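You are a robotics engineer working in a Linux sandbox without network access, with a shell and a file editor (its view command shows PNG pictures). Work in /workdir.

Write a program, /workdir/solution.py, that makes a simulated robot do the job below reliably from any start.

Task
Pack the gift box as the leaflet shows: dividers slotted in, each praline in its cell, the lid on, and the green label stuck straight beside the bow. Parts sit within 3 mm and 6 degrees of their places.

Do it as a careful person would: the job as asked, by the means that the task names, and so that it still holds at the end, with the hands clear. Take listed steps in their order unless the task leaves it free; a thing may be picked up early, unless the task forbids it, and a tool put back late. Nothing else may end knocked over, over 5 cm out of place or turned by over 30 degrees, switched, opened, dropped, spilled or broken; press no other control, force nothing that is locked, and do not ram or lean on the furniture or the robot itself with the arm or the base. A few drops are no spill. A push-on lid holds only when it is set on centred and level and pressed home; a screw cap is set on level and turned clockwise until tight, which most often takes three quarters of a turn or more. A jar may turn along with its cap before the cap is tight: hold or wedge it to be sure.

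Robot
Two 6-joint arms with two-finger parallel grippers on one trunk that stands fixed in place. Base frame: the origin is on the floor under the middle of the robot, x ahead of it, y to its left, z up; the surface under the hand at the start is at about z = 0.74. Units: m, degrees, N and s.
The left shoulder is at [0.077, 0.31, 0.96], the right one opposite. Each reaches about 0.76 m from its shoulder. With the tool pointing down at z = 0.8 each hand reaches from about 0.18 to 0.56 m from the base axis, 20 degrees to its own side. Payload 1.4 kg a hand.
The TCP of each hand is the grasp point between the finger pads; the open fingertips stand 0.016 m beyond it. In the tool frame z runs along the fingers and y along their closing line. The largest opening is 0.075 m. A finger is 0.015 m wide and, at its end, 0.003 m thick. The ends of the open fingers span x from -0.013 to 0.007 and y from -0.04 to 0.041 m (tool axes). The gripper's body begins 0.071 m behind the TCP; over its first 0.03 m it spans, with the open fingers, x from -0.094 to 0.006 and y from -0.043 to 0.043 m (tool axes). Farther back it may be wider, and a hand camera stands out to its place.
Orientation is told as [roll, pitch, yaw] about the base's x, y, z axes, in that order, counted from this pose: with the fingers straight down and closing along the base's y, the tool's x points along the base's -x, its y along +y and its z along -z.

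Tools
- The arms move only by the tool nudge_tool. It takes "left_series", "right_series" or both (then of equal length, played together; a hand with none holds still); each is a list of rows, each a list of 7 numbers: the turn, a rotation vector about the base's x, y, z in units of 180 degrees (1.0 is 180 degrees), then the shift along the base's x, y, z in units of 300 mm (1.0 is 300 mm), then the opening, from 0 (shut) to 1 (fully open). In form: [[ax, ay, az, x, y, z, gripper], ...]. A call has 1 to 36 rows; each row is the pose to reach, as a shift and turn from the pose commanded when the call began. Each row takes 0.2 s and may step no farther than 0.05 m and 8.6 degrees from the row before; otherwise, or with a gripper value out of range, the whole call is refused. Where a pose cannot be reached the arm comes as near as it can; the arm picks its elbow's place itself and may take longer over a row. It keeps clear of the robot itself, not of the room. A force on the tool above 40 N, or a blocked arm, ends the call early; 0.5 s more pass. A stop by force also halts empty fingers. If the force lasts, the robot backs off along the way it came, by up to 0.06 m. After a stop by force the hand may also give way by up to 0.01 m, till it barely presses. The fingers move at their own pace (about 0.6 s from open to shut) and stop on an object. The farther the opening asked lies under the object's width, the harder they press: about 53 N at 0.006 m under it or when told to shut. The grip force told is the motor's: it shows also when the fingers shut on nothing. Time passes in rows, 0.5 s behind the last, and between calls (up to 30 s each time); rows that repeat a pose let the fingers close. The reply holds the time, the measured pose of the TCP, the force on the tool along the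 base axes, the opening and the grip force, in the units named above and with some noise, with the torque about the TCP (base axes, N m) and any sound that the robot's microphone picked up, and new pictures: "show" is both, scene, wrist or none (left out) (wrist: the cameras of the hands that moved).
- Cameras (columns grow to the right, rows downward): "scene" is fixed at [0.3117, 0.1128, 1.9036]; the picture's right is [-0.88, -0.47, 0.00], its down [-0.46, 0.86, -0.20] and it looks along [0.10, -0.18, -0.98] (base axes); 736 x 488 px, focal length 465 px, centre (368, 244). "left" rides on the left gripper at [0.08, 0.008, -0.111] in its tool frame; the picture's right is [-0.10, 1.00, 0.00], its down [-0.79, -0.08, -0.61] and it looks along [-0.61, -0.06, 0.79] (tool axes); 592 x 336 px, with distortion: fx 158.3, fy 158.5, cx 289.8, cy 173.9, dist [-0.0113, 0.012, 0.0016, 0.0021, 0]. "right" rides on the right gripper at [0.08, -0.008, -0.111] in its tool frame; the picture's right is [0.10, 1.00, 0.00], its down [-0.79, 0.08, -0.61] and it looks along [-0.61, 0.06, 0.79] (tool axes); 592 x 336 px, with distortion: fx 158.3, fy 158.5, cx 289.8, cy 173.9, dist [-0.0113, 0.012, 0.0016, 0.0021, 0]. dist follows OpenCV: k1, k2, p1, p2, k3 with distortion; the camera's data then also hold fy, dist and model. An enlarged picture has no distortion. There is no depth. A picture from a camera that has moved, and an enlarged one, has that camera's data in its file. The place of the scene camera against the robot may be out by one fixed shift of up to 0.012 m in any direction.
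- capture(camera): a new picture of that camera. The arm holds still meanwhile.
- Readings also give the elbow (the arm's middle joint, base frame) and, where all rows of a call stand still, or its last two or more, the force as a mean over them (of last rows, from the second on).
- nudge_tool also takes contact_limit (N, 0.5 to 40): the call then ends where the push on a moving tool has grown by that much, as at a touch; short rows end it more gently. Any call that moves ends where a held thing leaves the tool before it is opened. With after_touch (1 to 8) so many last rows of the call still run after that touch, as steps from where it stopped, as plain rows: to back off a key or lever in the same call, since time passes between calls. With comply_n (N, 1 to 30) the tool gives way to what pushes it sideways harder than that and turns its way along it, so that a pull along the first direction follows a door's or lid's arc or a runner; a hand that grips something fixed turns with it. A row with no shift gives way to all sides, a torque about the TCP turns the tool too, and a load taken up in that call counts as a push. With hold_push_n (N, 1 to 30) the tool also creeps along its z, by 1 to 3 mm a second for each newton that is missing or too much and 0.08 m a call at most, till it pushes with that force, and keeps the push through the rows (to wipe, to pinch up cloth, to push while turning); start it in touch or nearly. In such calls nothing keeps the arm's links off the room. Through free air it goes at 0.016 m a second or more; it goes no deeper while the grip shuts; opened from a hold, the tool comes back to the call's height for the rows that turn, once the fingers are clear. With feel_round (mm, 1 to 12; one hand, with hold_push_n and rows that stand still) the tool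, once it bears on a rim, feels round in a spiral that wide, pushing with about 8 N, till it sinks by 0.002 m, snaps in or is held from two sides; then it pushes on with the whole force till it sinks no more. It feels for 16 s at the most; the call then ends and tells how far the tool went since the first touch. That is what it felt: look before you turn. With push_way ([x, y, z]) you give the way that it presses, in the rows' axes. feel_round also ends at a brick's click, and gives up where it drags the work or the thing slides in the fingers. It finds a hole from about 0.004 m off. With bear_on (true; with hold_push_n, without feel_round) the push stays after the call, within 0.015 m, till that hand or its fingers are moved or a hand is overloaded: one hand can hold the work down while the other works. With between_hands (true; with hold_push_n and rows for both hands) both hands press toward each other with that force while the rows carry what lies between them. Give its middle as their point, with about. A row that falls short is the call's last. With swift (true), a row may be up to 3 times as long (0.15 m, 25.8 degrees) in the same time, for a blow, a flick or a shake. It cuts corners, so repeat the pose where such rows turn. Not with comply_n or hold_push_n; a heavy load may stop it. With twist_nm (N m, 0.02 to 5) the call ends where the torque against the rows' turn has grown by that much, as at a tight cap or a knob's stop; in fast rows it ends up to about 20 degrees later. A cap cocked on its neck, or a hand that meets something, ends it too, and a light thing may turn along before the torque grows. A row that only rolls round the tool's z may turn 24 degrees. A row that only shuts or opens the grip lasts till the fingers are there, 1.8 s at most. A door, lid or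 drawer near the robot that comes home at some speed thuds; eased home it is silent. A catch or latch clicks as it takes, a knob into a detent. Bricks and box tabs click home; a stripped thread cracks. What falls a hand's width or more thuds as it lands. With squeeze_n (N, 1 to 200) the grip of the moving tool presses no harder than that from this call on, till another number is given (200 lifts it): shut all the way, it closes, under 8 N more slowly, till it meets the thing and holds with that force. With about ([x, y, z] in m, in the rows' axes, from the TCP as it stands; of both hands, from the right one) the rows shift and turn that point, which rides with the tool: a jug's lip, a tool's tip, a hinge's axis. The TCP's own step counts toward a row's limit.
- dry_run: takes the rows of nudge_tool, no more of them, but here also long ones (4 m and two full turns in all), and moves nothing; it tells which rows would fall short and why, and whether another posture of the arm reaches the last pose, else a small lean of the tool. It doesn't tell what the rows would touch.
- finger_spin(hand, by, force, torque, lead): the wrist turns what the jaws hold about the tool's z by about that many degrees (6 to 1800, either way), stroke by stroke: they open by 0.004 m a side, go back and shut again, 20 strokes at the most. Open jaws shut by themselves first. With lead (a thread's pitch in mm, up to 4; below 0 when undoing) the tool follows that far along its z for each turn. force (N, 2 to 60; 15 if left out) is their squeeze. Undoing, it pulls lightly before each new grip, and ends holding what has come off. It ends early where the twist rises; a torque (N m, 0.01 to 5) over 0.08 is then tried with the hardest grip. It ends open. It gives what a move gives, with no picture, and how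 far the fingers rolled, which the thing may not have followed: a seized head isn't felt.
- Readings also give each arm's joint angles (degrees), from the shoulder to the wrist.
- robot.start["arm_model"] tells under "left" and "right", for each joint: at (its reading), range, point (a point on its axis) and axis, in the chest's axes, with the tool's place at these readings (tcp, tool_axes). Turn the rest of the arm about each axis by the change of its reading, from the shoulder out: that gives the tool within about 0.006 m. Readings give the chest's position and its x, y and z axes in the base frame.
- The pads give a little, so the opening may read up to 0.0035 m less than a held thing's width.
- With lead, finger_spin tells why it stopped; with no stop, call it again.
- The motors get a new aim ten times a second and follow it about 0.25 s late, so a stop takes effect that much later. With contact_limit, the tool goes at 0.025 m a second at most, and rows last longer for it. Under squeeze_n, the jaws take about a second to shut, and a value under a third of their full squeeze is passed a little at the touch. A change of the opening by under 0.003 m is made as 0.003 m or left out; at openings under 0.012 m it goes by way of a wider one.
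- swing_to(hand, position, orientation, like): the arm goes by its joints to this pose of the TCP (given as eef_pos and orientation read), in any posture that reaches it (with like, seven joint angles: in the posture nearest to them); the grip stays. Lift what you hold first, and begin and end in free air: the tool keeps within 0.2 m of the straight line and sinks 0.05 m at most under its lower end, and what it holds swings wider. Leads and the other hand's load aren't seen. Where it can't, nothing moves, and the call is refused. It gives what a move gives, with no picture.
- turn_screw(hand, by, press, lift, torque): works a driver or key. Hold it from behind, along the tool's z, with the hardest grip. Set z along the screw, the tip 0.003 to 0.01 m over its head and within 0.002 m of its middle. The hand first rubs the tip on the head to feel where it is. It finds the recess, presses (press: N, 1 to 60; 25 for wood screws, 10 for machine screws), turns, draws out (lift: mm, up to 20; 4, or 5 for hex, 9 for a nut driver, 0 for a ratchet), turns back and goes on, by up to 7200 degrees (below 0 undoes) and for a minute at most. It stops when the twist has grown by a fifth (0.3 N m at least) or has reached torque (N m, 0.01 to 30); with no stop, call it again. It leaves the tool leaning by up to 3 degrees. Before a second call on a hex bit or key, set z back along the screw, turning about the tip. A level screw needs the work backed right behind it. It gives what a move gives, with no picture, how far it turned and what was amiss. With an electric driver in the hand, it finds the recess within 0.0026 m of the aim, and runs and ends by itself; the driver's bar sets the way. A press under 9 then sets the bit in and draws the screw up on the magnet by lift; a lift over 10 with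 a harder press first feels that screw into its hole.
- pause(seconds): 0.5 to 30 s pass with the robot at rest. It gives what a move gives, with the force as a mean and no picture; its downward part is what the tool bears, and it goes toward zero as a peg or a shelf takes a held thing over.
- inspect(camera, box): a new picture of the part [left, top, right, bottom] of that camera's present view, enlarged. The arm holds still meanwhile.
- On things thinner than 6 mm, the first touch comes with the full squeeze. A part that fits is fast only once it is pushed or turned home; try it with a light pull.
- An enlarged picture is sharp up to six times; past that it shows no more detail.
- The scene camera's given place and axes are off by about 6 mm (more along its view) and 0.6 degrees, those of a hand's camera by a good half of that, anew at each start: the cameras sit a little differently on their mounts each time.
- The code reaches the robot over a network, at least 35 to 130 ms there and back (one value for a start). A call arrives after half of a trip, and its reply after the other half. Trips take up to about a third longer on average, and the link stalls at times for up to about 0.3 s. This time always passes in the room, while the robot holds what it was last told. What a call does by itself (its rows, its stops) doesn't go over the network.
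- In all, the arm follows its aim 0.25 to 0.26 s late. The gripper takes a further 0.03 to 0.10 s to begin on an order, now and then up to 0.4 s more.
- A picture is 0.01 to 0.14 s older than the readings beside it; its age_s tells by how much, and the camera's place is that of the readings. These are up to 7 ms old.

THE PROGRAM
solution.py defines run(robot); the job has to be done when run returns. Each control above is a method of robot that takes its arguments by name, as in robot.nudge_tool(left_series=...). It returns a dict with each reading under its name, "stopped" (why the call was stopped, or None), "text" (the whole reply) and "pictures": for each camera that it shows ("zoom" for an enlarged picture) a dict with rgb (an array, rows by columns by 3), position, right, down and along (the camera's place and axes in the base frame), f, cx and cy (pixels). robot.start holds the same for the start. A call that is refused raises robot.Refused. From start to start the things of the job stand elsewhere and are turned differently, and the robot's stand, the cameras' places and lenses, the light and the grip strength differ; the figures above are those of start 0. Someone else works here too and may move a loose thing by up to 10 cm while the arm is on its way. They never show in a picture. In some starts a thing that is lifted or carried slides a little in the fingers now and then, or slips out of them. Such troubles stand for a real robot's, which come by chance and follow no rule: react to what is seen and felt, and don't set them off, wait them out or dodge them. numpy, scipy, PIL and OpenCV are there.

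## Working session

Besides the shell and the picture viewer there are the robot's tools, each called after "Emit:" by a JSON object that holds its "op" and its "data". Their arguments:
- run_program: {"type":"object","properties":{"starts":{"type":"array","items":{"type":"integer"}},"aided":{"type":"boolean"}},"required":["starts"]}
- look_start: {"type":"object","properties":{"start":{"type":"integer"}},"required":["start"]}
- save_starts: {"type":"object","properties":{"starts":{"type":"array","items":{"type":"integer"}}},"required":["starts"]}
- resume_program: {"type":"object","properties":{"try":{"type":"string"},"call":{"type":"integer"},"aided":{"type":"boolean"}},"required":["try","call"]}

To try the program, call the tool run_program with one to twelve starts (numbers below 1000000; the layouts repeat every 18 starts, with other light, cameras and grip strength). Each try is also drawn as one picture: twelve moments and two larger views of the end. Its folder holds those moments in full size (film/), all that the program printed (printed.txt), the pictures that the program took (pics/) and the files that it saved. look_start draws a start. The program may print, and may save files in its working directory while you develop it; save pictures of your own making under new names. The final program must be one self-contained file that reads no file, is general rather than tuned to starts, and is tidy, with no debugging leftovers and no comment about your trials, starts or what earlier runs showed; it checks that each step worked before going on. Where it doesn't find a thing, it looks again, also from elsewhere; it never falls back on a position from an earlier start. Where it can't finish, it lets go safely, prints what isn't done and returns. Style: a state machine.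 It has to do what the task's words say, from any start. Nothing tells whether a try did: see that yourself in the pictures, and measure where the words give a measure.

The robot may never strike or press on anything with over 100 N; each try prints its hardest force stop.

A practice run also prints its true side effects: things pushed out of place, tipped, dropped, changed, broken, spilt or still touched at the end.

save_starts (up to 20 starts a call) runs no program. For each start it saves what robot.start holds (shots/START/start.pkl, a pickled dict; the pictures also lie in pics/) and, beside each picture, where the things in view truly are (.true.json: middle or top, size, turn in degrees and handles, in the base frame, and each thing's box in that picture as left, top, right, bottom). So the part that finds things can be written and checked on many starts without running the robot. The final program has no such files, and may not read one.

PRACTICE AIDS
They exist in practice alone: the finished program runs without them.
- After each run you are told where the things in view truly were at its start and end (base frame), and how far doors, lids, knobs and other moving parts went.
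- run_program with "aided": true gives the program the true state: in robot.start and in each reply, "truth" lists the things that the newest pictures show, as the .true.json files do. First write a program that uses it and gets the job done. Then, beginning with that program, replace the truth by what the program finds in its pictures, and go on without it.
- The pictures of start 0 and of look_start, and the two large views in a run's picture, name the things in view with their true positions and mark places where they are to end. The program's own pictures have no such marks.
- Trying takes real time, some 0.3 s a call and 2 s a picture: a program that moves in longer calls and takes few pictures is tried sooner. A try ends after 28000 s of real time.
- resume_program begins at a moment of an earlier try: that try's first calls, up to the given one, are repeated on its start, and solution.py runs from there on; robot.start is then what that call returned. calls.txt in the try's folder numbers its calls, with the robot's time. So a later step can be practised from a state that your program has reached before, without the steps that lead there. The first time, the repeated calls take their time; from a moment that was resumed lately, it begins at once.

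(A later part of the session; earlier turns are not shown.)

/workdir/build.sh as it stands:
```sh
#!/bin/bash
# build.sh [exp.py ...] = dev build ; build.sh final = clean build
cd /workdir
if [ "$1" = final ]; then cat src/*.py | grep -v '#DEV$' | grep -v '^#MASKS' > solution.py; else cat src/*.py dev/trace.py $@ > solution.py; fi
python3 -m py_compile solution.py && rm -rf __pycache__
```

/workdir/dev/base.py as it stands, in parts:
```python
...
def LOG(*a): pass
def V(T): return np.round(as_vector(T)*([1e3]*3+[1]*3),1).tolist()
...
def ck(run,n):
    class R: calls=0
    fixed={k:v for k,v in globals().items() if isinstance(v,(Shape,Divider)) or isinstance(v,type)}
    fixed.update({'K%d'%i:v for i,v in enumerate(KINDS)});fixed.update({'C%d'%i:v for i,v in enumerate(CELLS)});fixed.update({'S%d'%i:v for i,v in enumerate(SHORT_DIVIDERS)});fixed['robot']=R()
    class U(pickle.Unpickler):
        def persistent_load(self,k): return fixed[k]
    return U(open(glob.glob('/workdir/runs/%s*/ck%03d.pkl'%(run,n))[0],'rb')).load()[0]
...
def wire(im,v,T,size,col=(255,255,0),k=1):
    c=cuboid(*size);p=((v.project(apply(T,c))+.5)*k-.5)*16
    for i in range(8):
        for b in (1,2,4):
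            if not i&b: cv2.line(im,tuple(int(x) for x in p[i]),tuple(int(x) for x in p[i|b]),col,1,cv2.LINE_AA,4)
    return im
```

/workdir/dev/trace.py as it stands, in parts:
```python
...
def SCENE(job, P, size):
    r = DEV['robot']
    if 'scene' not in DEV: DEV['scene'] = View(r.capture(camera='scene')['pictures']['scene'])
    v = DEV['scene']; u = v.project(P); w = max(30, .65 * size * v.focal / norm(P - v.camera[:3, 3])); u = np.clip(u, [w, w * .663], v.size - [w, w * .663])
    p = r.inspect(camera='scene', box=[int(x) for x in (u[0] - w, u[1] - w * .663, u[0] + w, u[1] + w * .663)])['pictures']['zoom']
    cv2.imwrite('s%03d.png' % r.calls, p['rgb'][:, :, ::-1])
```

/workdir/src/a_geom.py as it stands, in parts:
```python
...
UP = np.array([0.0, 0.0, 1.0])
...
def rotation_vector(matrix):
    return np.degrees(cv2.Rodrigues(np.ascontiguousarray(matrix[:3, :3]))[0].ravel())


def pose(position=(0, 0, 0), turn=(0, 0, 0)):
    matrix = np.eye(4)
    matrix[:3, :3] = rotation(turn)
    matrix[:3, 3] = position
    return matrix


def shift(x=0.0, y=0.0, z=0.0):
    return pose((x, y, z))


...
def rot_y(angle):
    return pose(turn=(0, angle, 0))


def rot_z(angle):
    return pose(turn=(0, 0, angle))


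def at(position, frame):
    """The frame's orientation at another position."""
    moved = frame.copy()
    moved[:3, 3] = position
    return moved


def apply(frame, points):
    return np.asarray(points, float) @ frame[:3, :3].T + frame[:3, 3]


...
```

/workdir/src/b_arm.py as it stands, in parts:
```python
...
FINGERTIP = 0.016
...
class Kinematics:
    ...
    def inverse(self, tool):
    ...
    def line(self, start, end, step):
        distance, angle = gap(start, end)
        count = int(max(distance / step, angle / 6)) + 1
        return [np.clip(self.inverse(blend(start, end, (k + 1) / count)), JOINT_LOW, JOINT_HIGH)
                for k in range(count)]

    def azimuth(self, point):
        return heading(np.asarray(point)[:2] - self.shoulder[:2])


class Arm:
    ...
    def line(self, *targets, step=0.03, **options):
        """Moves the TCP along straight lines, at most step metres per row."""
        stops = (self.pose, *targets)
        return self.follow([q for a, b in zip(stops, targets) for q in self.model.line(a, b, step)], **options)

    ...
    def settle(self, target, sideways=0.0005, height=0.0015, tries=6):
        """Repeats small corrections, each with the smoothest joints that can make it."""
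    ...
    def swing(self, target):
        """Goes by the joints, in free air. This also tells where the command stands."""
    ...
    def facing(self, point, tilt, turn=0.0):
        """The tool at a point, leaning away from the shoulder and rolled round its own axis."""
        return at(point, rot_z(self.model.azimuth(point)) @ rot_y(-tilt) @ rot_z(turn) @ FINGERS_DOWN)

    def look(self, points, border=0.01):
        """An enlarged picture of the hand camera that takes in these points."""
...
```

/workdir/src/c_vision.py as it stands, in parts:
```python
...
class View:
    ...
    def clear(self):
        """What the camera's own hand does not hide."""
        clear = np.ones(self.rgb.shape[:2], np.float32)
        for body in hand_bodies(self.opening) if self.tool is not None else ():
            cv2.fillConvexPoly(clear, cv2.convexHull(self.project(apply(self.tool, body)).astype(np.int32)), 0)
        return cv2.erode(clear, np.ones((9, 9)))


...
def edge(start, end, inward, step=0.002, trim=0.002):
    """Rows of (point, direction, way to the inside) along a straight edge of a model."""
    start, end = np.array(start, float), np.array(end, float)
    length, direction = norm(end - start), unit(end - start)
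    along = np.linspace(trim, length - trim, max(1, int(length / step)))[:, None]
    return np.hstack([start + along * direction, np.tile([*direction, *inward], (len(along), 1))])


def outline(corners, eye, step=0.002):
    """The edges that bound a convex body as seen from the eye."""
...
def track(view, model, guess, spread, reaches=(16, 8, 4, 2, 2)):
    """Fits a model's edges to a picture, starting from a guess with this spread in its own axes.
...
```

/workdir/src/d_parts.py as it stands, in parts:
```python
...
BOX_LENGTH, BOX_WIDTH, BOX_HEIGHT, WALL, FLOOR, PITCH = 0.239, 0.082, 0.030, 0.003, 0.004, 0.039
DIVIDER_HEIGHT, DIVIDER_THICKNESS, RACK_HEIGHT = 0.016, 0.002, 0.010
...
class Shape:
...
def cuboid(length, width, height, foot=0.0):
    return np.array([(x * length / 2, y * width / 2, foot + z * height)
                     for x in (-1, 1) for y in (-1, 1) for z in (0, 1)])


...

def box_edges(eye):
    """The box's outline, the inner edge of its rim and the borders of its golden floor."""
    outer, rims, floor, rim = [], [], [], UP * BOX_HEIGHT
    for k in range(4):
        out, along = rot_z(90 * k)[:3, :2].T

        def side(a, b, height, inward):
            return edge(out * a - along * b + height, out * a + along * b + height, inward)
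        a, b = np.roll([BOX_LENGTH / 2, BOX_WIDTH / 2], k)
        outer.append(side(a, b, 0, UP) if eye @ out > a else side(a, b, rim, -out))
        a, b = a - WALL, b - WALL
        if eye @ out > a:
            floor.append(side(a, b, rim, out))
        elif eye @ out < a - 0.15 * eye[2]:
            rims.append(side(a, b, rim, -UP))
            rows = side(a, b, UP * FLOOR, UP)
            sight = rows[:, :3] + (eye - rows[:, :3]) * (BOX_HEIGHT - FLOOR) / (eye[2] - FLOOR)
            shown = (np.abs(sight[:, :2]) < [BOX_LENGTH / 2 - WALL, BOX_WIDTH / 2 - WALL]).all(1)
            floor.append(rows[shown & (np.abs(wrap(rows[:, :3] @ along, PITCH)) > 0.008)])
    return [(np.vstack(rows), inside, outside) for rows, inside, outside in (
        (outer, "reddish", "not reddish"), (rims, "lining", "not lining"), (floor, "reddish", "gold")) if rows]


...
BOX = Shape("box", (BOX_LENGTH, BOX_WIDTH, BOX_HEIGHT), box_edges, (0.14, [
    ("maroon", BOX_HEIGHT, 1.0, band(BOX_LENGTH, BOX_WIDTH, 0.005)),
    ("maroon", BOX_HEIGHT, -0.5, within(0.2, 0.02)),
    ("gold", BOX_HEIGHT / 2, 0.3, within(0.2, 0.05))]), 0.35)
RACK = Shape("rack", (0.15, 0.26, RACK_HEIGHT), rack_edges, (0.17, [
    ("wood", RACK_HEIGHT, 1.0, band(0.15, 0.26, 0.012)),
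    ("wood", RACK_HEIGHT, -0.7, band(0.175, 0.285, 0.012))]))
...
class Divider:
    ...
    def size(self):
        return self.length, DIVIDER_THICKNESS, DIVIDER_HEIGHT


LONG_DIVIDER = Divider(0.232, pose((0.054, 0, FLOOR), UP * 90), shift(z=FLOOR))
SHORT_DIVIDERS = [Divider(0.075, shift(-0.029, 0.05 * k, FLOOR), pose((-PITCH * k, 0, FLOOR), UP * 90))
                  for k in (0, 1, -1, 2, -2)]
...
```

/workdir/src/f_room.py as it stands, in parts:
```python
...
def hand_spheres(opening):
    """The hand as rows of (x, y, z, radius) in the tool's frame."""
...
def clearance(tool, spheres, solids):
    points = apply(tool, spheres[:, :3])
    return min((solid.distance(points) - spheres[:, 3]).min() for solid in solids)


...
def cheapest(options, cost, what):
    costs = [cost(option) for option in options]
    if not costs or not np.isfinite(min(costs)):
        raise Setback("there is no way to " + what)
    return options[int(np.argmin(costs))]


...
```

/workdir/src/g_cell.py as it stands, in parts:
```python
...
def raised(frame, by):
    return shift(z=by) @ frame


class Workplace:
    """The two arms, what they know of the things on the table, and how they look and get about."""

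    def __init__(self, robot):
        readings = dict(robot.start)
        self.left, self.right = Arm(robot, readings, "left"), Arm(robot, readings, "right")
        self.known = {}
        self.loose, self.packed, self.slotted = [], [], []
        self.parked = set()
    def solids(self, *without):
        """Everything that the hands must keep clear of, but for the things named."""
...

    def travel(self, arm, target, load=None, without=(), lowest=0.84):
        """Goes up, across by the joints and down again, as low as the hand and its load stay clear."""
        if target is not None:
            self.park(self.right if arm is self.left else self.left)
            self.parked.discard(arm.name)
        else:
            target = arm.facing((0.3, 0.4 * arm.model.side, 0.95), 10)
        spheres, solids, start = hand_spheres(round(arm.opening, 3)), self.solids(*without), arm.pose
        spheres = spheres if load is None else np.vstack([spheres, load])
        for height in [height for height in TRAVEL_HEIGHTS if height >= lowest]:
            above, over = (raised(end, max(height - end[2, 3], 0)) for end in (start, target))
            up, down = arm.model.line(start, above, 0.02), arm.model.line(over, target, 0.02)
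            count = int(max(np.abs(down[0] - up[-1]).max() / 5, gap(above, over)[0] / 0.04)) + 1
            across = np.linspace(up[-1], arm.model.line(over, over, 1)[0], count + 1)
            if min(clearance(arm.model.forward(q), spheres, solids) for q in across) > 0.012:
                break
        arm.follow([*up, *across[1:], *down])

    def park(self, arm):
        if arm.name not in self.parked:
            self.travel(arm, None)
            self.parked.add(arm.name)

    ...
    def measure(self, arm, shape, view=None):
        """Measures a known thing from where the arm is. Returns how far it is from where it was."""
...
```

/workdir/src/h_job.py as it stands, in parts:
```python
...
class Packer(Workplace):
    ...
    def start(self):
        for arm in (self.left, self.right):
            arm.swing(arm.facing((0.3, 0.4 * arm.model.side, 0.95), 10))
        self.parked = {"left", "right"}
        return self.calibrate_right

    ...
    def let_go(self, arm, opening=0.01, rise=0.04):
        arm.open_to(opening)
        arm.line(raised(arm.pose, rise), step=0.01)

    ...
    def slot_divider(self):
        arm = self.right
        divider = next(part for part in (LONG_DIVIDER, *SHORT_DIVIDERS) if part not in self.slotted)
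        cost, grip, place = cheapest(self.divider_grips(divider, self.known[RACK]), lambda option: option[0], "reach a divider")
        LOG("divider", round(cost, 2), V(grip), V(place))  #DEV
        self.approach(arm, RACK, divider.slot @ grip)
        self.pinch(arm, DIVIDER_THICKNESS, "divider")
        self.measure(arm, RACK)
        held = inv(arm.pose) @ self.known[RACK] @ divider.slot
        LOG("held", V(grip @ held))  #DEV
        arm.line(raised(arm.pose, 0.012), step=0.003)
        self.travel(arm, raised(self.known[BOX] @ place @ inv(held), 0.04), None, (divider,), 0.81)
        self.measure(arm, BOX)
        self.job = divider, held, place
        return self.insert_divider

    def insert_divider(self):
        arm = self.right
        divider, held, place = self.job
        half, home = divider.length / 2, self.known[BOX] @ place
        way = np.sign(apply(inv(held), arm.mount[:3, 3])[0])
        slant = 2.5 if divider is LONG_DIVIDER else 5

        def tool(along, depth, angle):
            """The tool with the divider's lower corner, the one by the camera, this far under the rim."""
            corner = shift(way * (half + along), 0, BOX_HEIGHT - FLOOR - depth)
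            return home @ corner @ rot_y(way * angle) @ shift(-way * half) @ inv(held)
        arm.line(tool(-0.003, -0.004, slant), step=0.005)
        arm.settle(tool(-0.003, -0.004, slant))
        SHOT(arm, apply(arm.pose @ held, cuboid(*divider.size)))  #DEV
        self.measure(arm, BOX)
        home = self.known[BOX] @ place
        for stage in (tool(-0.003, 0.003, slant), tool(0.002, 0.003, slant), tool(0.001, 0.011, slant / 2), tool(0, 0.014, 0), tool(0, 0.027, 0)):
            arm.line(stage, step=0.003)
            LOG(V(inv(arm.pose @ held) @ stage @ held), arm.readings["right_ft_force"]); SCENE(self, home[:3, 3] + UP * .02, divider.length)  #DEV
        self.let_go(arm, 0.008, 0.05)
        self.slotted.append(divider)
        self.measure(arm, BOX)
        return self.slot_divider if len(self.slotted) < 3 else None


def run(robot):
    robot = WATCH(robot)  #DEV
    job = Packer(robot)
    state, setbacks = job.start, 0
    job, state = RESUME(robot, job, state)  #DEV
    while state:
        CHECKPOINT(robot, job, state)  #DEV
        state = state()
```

View /workdir/tmp/a.png

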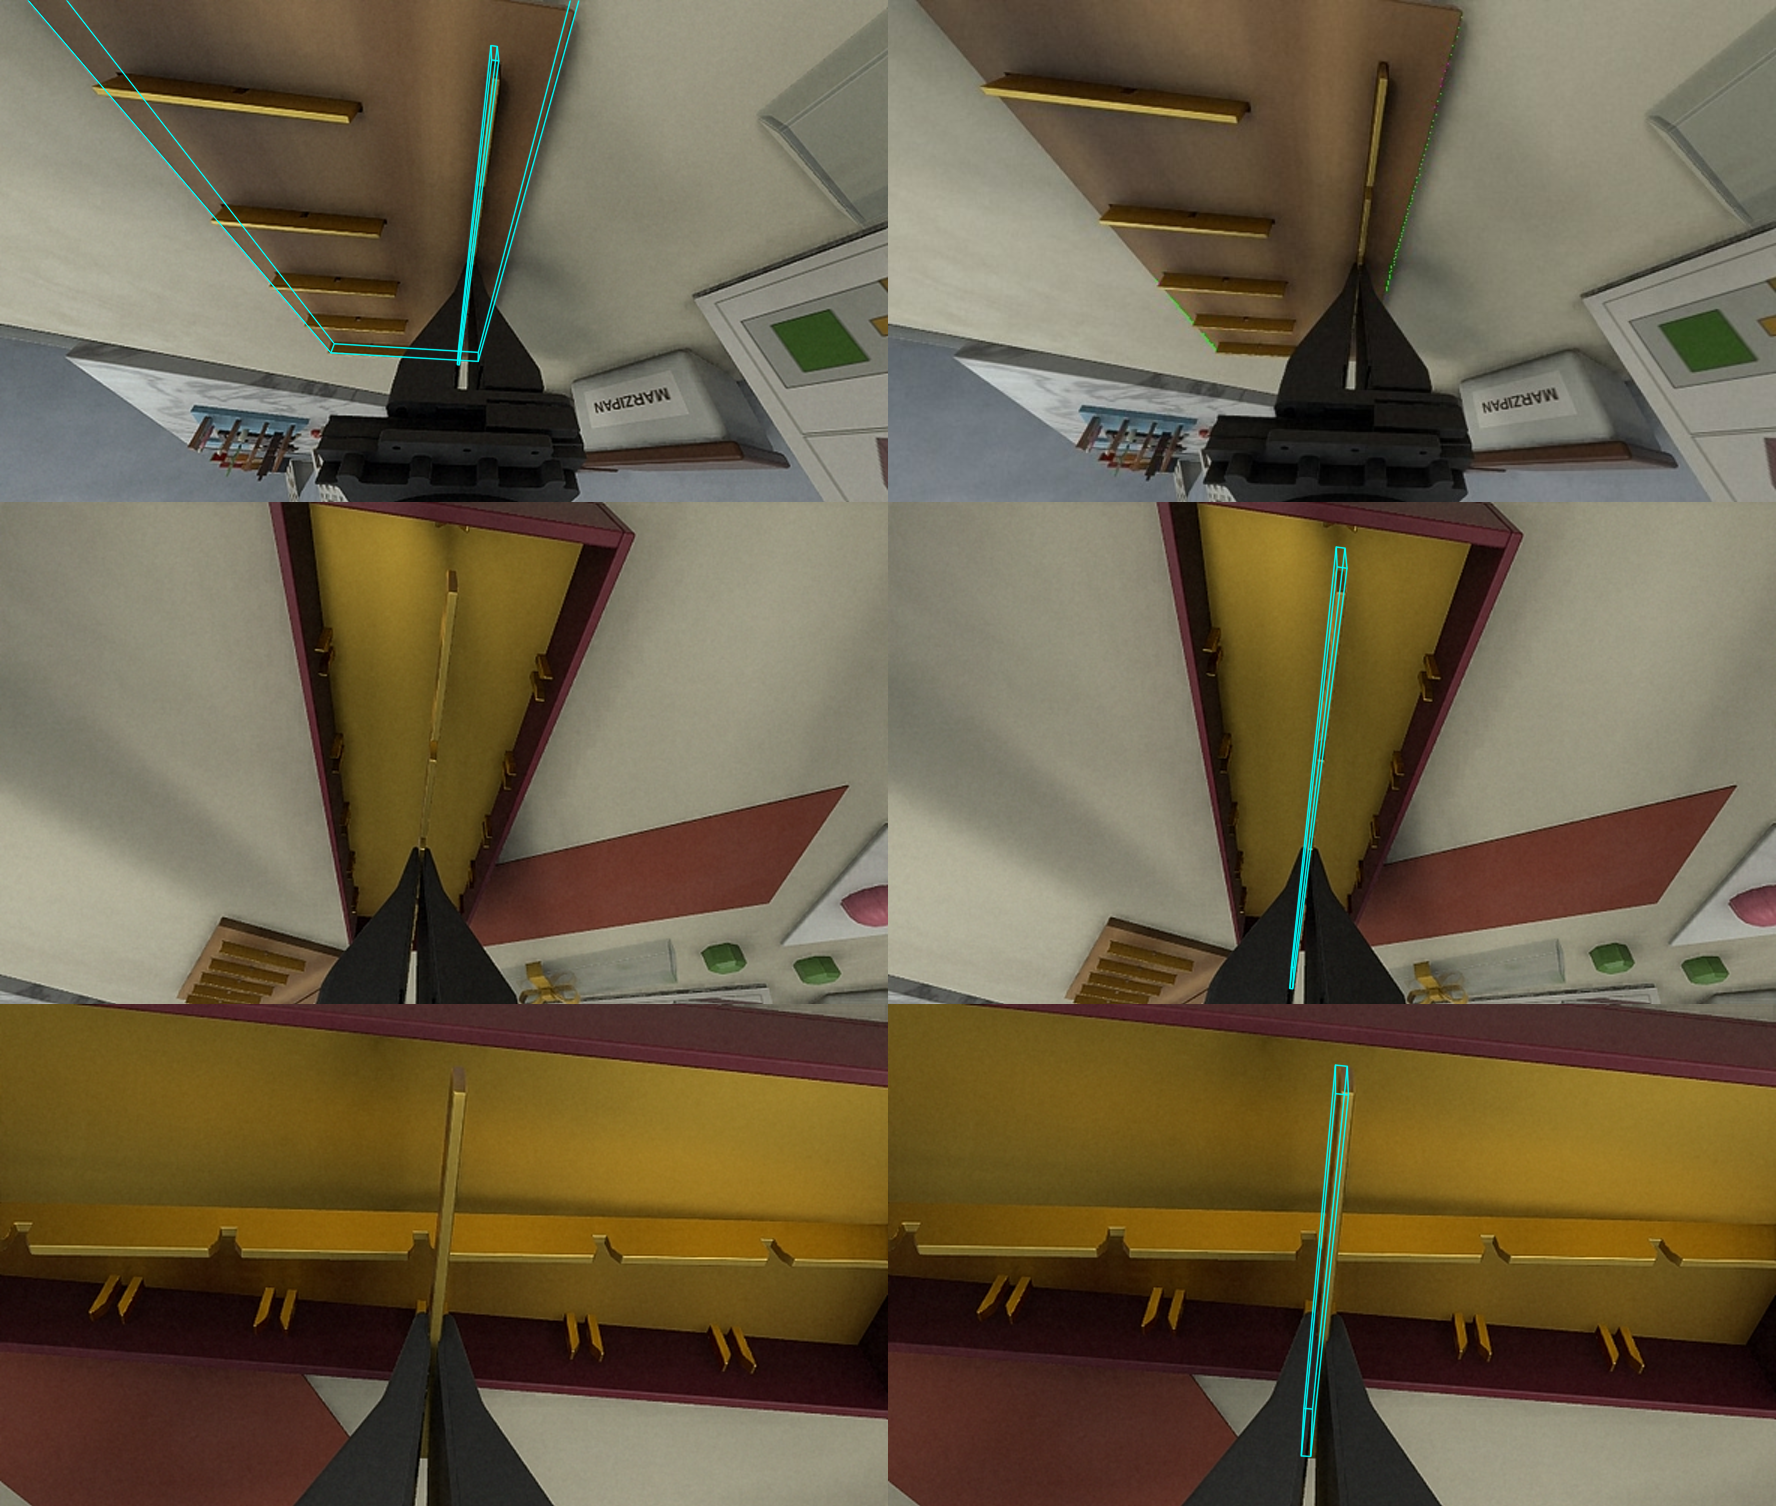

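```bash
cd /workdir
python3 - <<'EOF'
s=open('/workdir/src/g_cell.py').read()
s=s.replace('''    def travel(self, arm, target, load=None, without=(), lowest=0.84):
        """Goes up, across by the joints and down again, as low as the hand and its load stay clear."""
        if target is not None:
            self.park(self.right if arm is self.left else self.left)
            self.parked.discard(arm.name)
        else:
            target = arm.facing((0.3, 0.4 * arm.model.side, 0.95), 10)
        spheres,''','''    def travel(self, arm, target, load=None, without=(), lowest=0.84, alone=True):
        """Goes up, across by the joints and down again, as low as the hand and its load stay clear."""
        if alone:
            self.park(self.right if arm is self.left else self.left)
        self.parked.discard(arm.name)
        spheres,''')
s=s.replace('''            self.travel(arm, None)
''','''            self.travel(arm, resting_pose(arm), alone=False)
''')
s=s.replace('''class Workplace:''','''def resting_pose(arm):
    return arm.facing((0.3, 0.4 * arm.model.side, 0.95), 10)


class Workplace:''')
open('/workdir/src/g_cell.py','w').write(s)

s=open('/workdir/src/d_parts.py').read()
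s=s.replace('''def box_edges(eye):''','''def pinching_edges(eye):
    """The outline of the nearer fingertip on a thin plate, as seen from the side."""
    y = np.sign(eye[1]) * 0.003
    corners = np.array([(0.006, y, -0.02), (0.006, y, FINGERTIP), (-0.005, y, FINGERTIP), (-0.029, y, -0.009)])
    return [(np.vstack([edge(a, b, corners.mean(0) - a, 0.0007, 0.0015) for a, b in zip(corners, corners[1:])]),
             "hand", "not hand")]


def box_edges(eye):''')
s=s.replace('''        return self.length, DIVIDER_THICKNESS, DIVIDER_HEIGHT
''','''        return self.length, DIVIDER_THICKNESS, DIVIDER_HEIGHT

    def edges(self, eye):
        return [(outline(cuboid(*self.size), eye, 0.001), "gold", "not gold")]
''')
open('/workdir/src/d_parts.py','w').write(s)

s=open('/workdir/src/h_job.py').read()
s=s.replace("arm.swing(arm.facing((0.3, 0.4 * arm.model.side, 0.95), 10))","arm.swing(resting_pose(arm))")
a=s.index('        self.measure(arm, RACK)\n        held');b=s.index('def run(robot)')
s=s[:a]+'''        arm.line(raised(arm.pose, 0.012), step=0.003)
        self.carried = divider, inv(grip), place
        return self.show_divider

    def show_divider(self):
        """The left camera measures from the side how the divider sits in the right hand."""
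        arm, eye = self.right, self.left
        divider, held, place = self.carried
        point = self.known[BOX][:3, 3] + UP * 0.11
        shown = pose(point, UP * (eye.model.azimuth(point) + 90))
        tool = cheapest([shown @ rot_z(turn) @ inv(held) for turn in (0, 180)], arm.model.strain, "show a divider")
        self.travel(arm, tool, None, (divider,), 0.81)
        self.travel(eye, eye.facing(point, 64) @ shift(0.035, 0, -0.15), alone=False)
        view = eye.look(apply(arm.pose @ held, cuboid(*divider.size)), 0.02)
        plate = track(view, divider.edges, arm.pose @ held, (0.01, 0.006, 0.01, 1, 10, 2), (40, 24, 12, 6, 3, 2))
        fingers = track(view, pinching_edges, at(apply(plate.pose, inv(held)[:3, 3]), arm.pose),
                        (0.008, 0.0003, 0.008, 0.2, 1, 0.2), (20, 12, 6, 3, 2))
        grip = inv(plate.pose) @ fingers.pose
        LOG("shown %.2f %.2f" % (plate.share, fingers.share), V(grip @ held), V(inv(arm.pose) @ fingers.pose))  #DEV
        turn = rotation_vector(grip @ held)[1]
        self.carried = divider, inv(at(grip[:3, 3] * (1, 0, 1), rot_y(turn) @ inv(held))), place
        return self.insert_divider

    def insert_divider(self):
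        """Dips one end under the rim, feels the wall with it, levels the divider and pushes it home."""
        arm = self.right
        divider, held, place = self.carried
        half, way = divider.length / 2, np.sign(apply(inv(held), arm.mount[:3, 3])[0])
        slant, dip = (3.5, 0.005) if divider is LONG_DIVIDER else (5, 0.003)

        def tool(along, depth, angle):
            """The tool with the divider's lower corner, the one by the camera, this far under the rim."""
            corner = shift(way * (half + along), 0, BOX_HEIGHT - FLOOR - depth)
            return self.known[BOX] @ place @ corner @ rot_y(way * angle) @ shift(-way * half) @ inv(held)
        self.travel(arm, tool(-0.003, -0.012, slant), None, (divider,), 0.81)
        self.measure(arm, BOX)
        arm.settle(tool(-0.003, -0.005, slant), 0.0007)
        for stage in (tool(-0.003, dip, slant), tool(0.002, dip, slant), tool(0.002, 0.007, 0), None, tool(0, 0.026, 0), tool(0, 0.034, 0)):
            if stage is None:
                stage = tool(0, 0.007, 0); arm.settle(stage, 0.0007)
            else:
                arm.line(stage, step=0.003)
            LOG(V(inv(arm.pose @ held) @ stage @ held), arm.readings["right_ft_force"])  #DEV
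        SCENE(self, apply(self.known[BOX] @ place, UP * .02), divider.length)  #DEV
        arm.line(tool(0, 0.026, 0))
        self.let_go(arm, 0.008, 0.05)
        self.slotted.append(divider)
        return self.slot_divider if len(self.slotted) < 6 else None


'''+s[b:]
open('/workdir/src/h_job.py','w').write(s)
EOF
./build.sh; echo /workdir/runs/018_start8/ck059.pkl > dev/resume.txt; python3 -c "
exec(open('dev/base.py').read())
j=ck('018',59);e=j.left;p=j.known[BOX][:3,3]+UP*.11;t=e.facing(p,64)@shift(.035,0,-.15);print(e.model.inverse(t),V(t),apply(t,(.088,0,-.121)),clearance(t,hand_spheres(.075),j.solids()),apply(inv(t@e.mount),p))"
```

```text
[ 58.38   6.1  151.2  -41.3   90.    -0.  ] [276.8, -33.6, 884.3, 58.3, 104.3, -36.4] [0.2  0.09 0.86] 0.016955814211312367 [ 0.   -0.07  0.28]
```

```bash
cd /workdir; wc -l src/*.py dev/*.py; cat dev/resume.txt; cat build.sh
```

```text
    95 src/a_geom.py
   231 src/b_arm.py
   232 src/c_vision.py
   180 src/d_parts.py
    54 src/e_calib.py
    72 src/f_room.py
   170 src/g_cell.py
   164 src/h_job.py
    37 dev/base.py
    27 dev/c1.py
    17 dev/c2.py
     9 dev/c3.py
    15 dev/c4.py
    21 dev/c5.py
    16 dev/c6.py
     7 dev/c7.py
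    27 dev/col.py
    27 dev/e1.py
    31 dev/e2.py
    20 dev/e3.py
    16 dev/e4.py
    36 dev/e5.py
    23 dev/e6.py
    19 dev/e7.py
    13 dev/e8.py
    10 dev/f1.py
    33 dev/f2.py
    11 dev/g1.py
    47 dev/kin.py
    15 dev/l1.py
    20 dev/m1.py
    45 dev/pre.py
     3 dev/sv.py
    65 dev/t1.py
    15 dev/t2.py
    21 dev/t3.py
    12 dev/t4.py
    35 dev/t5.py
    53 dev/trace.py
    30 dev/vis0.py
    97 dev/vis1.py
    38 dev/xlib.py
  2109 total
/workdir/runs/018_start8/ck059.pkl
#!/bin/bash
# build.sh [exp.py ...] = dev build ; build.sh final = clean build
cd /workdir
if [ "$1" = final ]; then cat src/*.py | grep -v '#DEV$' | grep -v '^#MASKS' > solution.py; else cat src/*.py dev/trace.py $@ > solution.py; fi
python3 -m py_compile solution.py && rm -rf __pycache__
```

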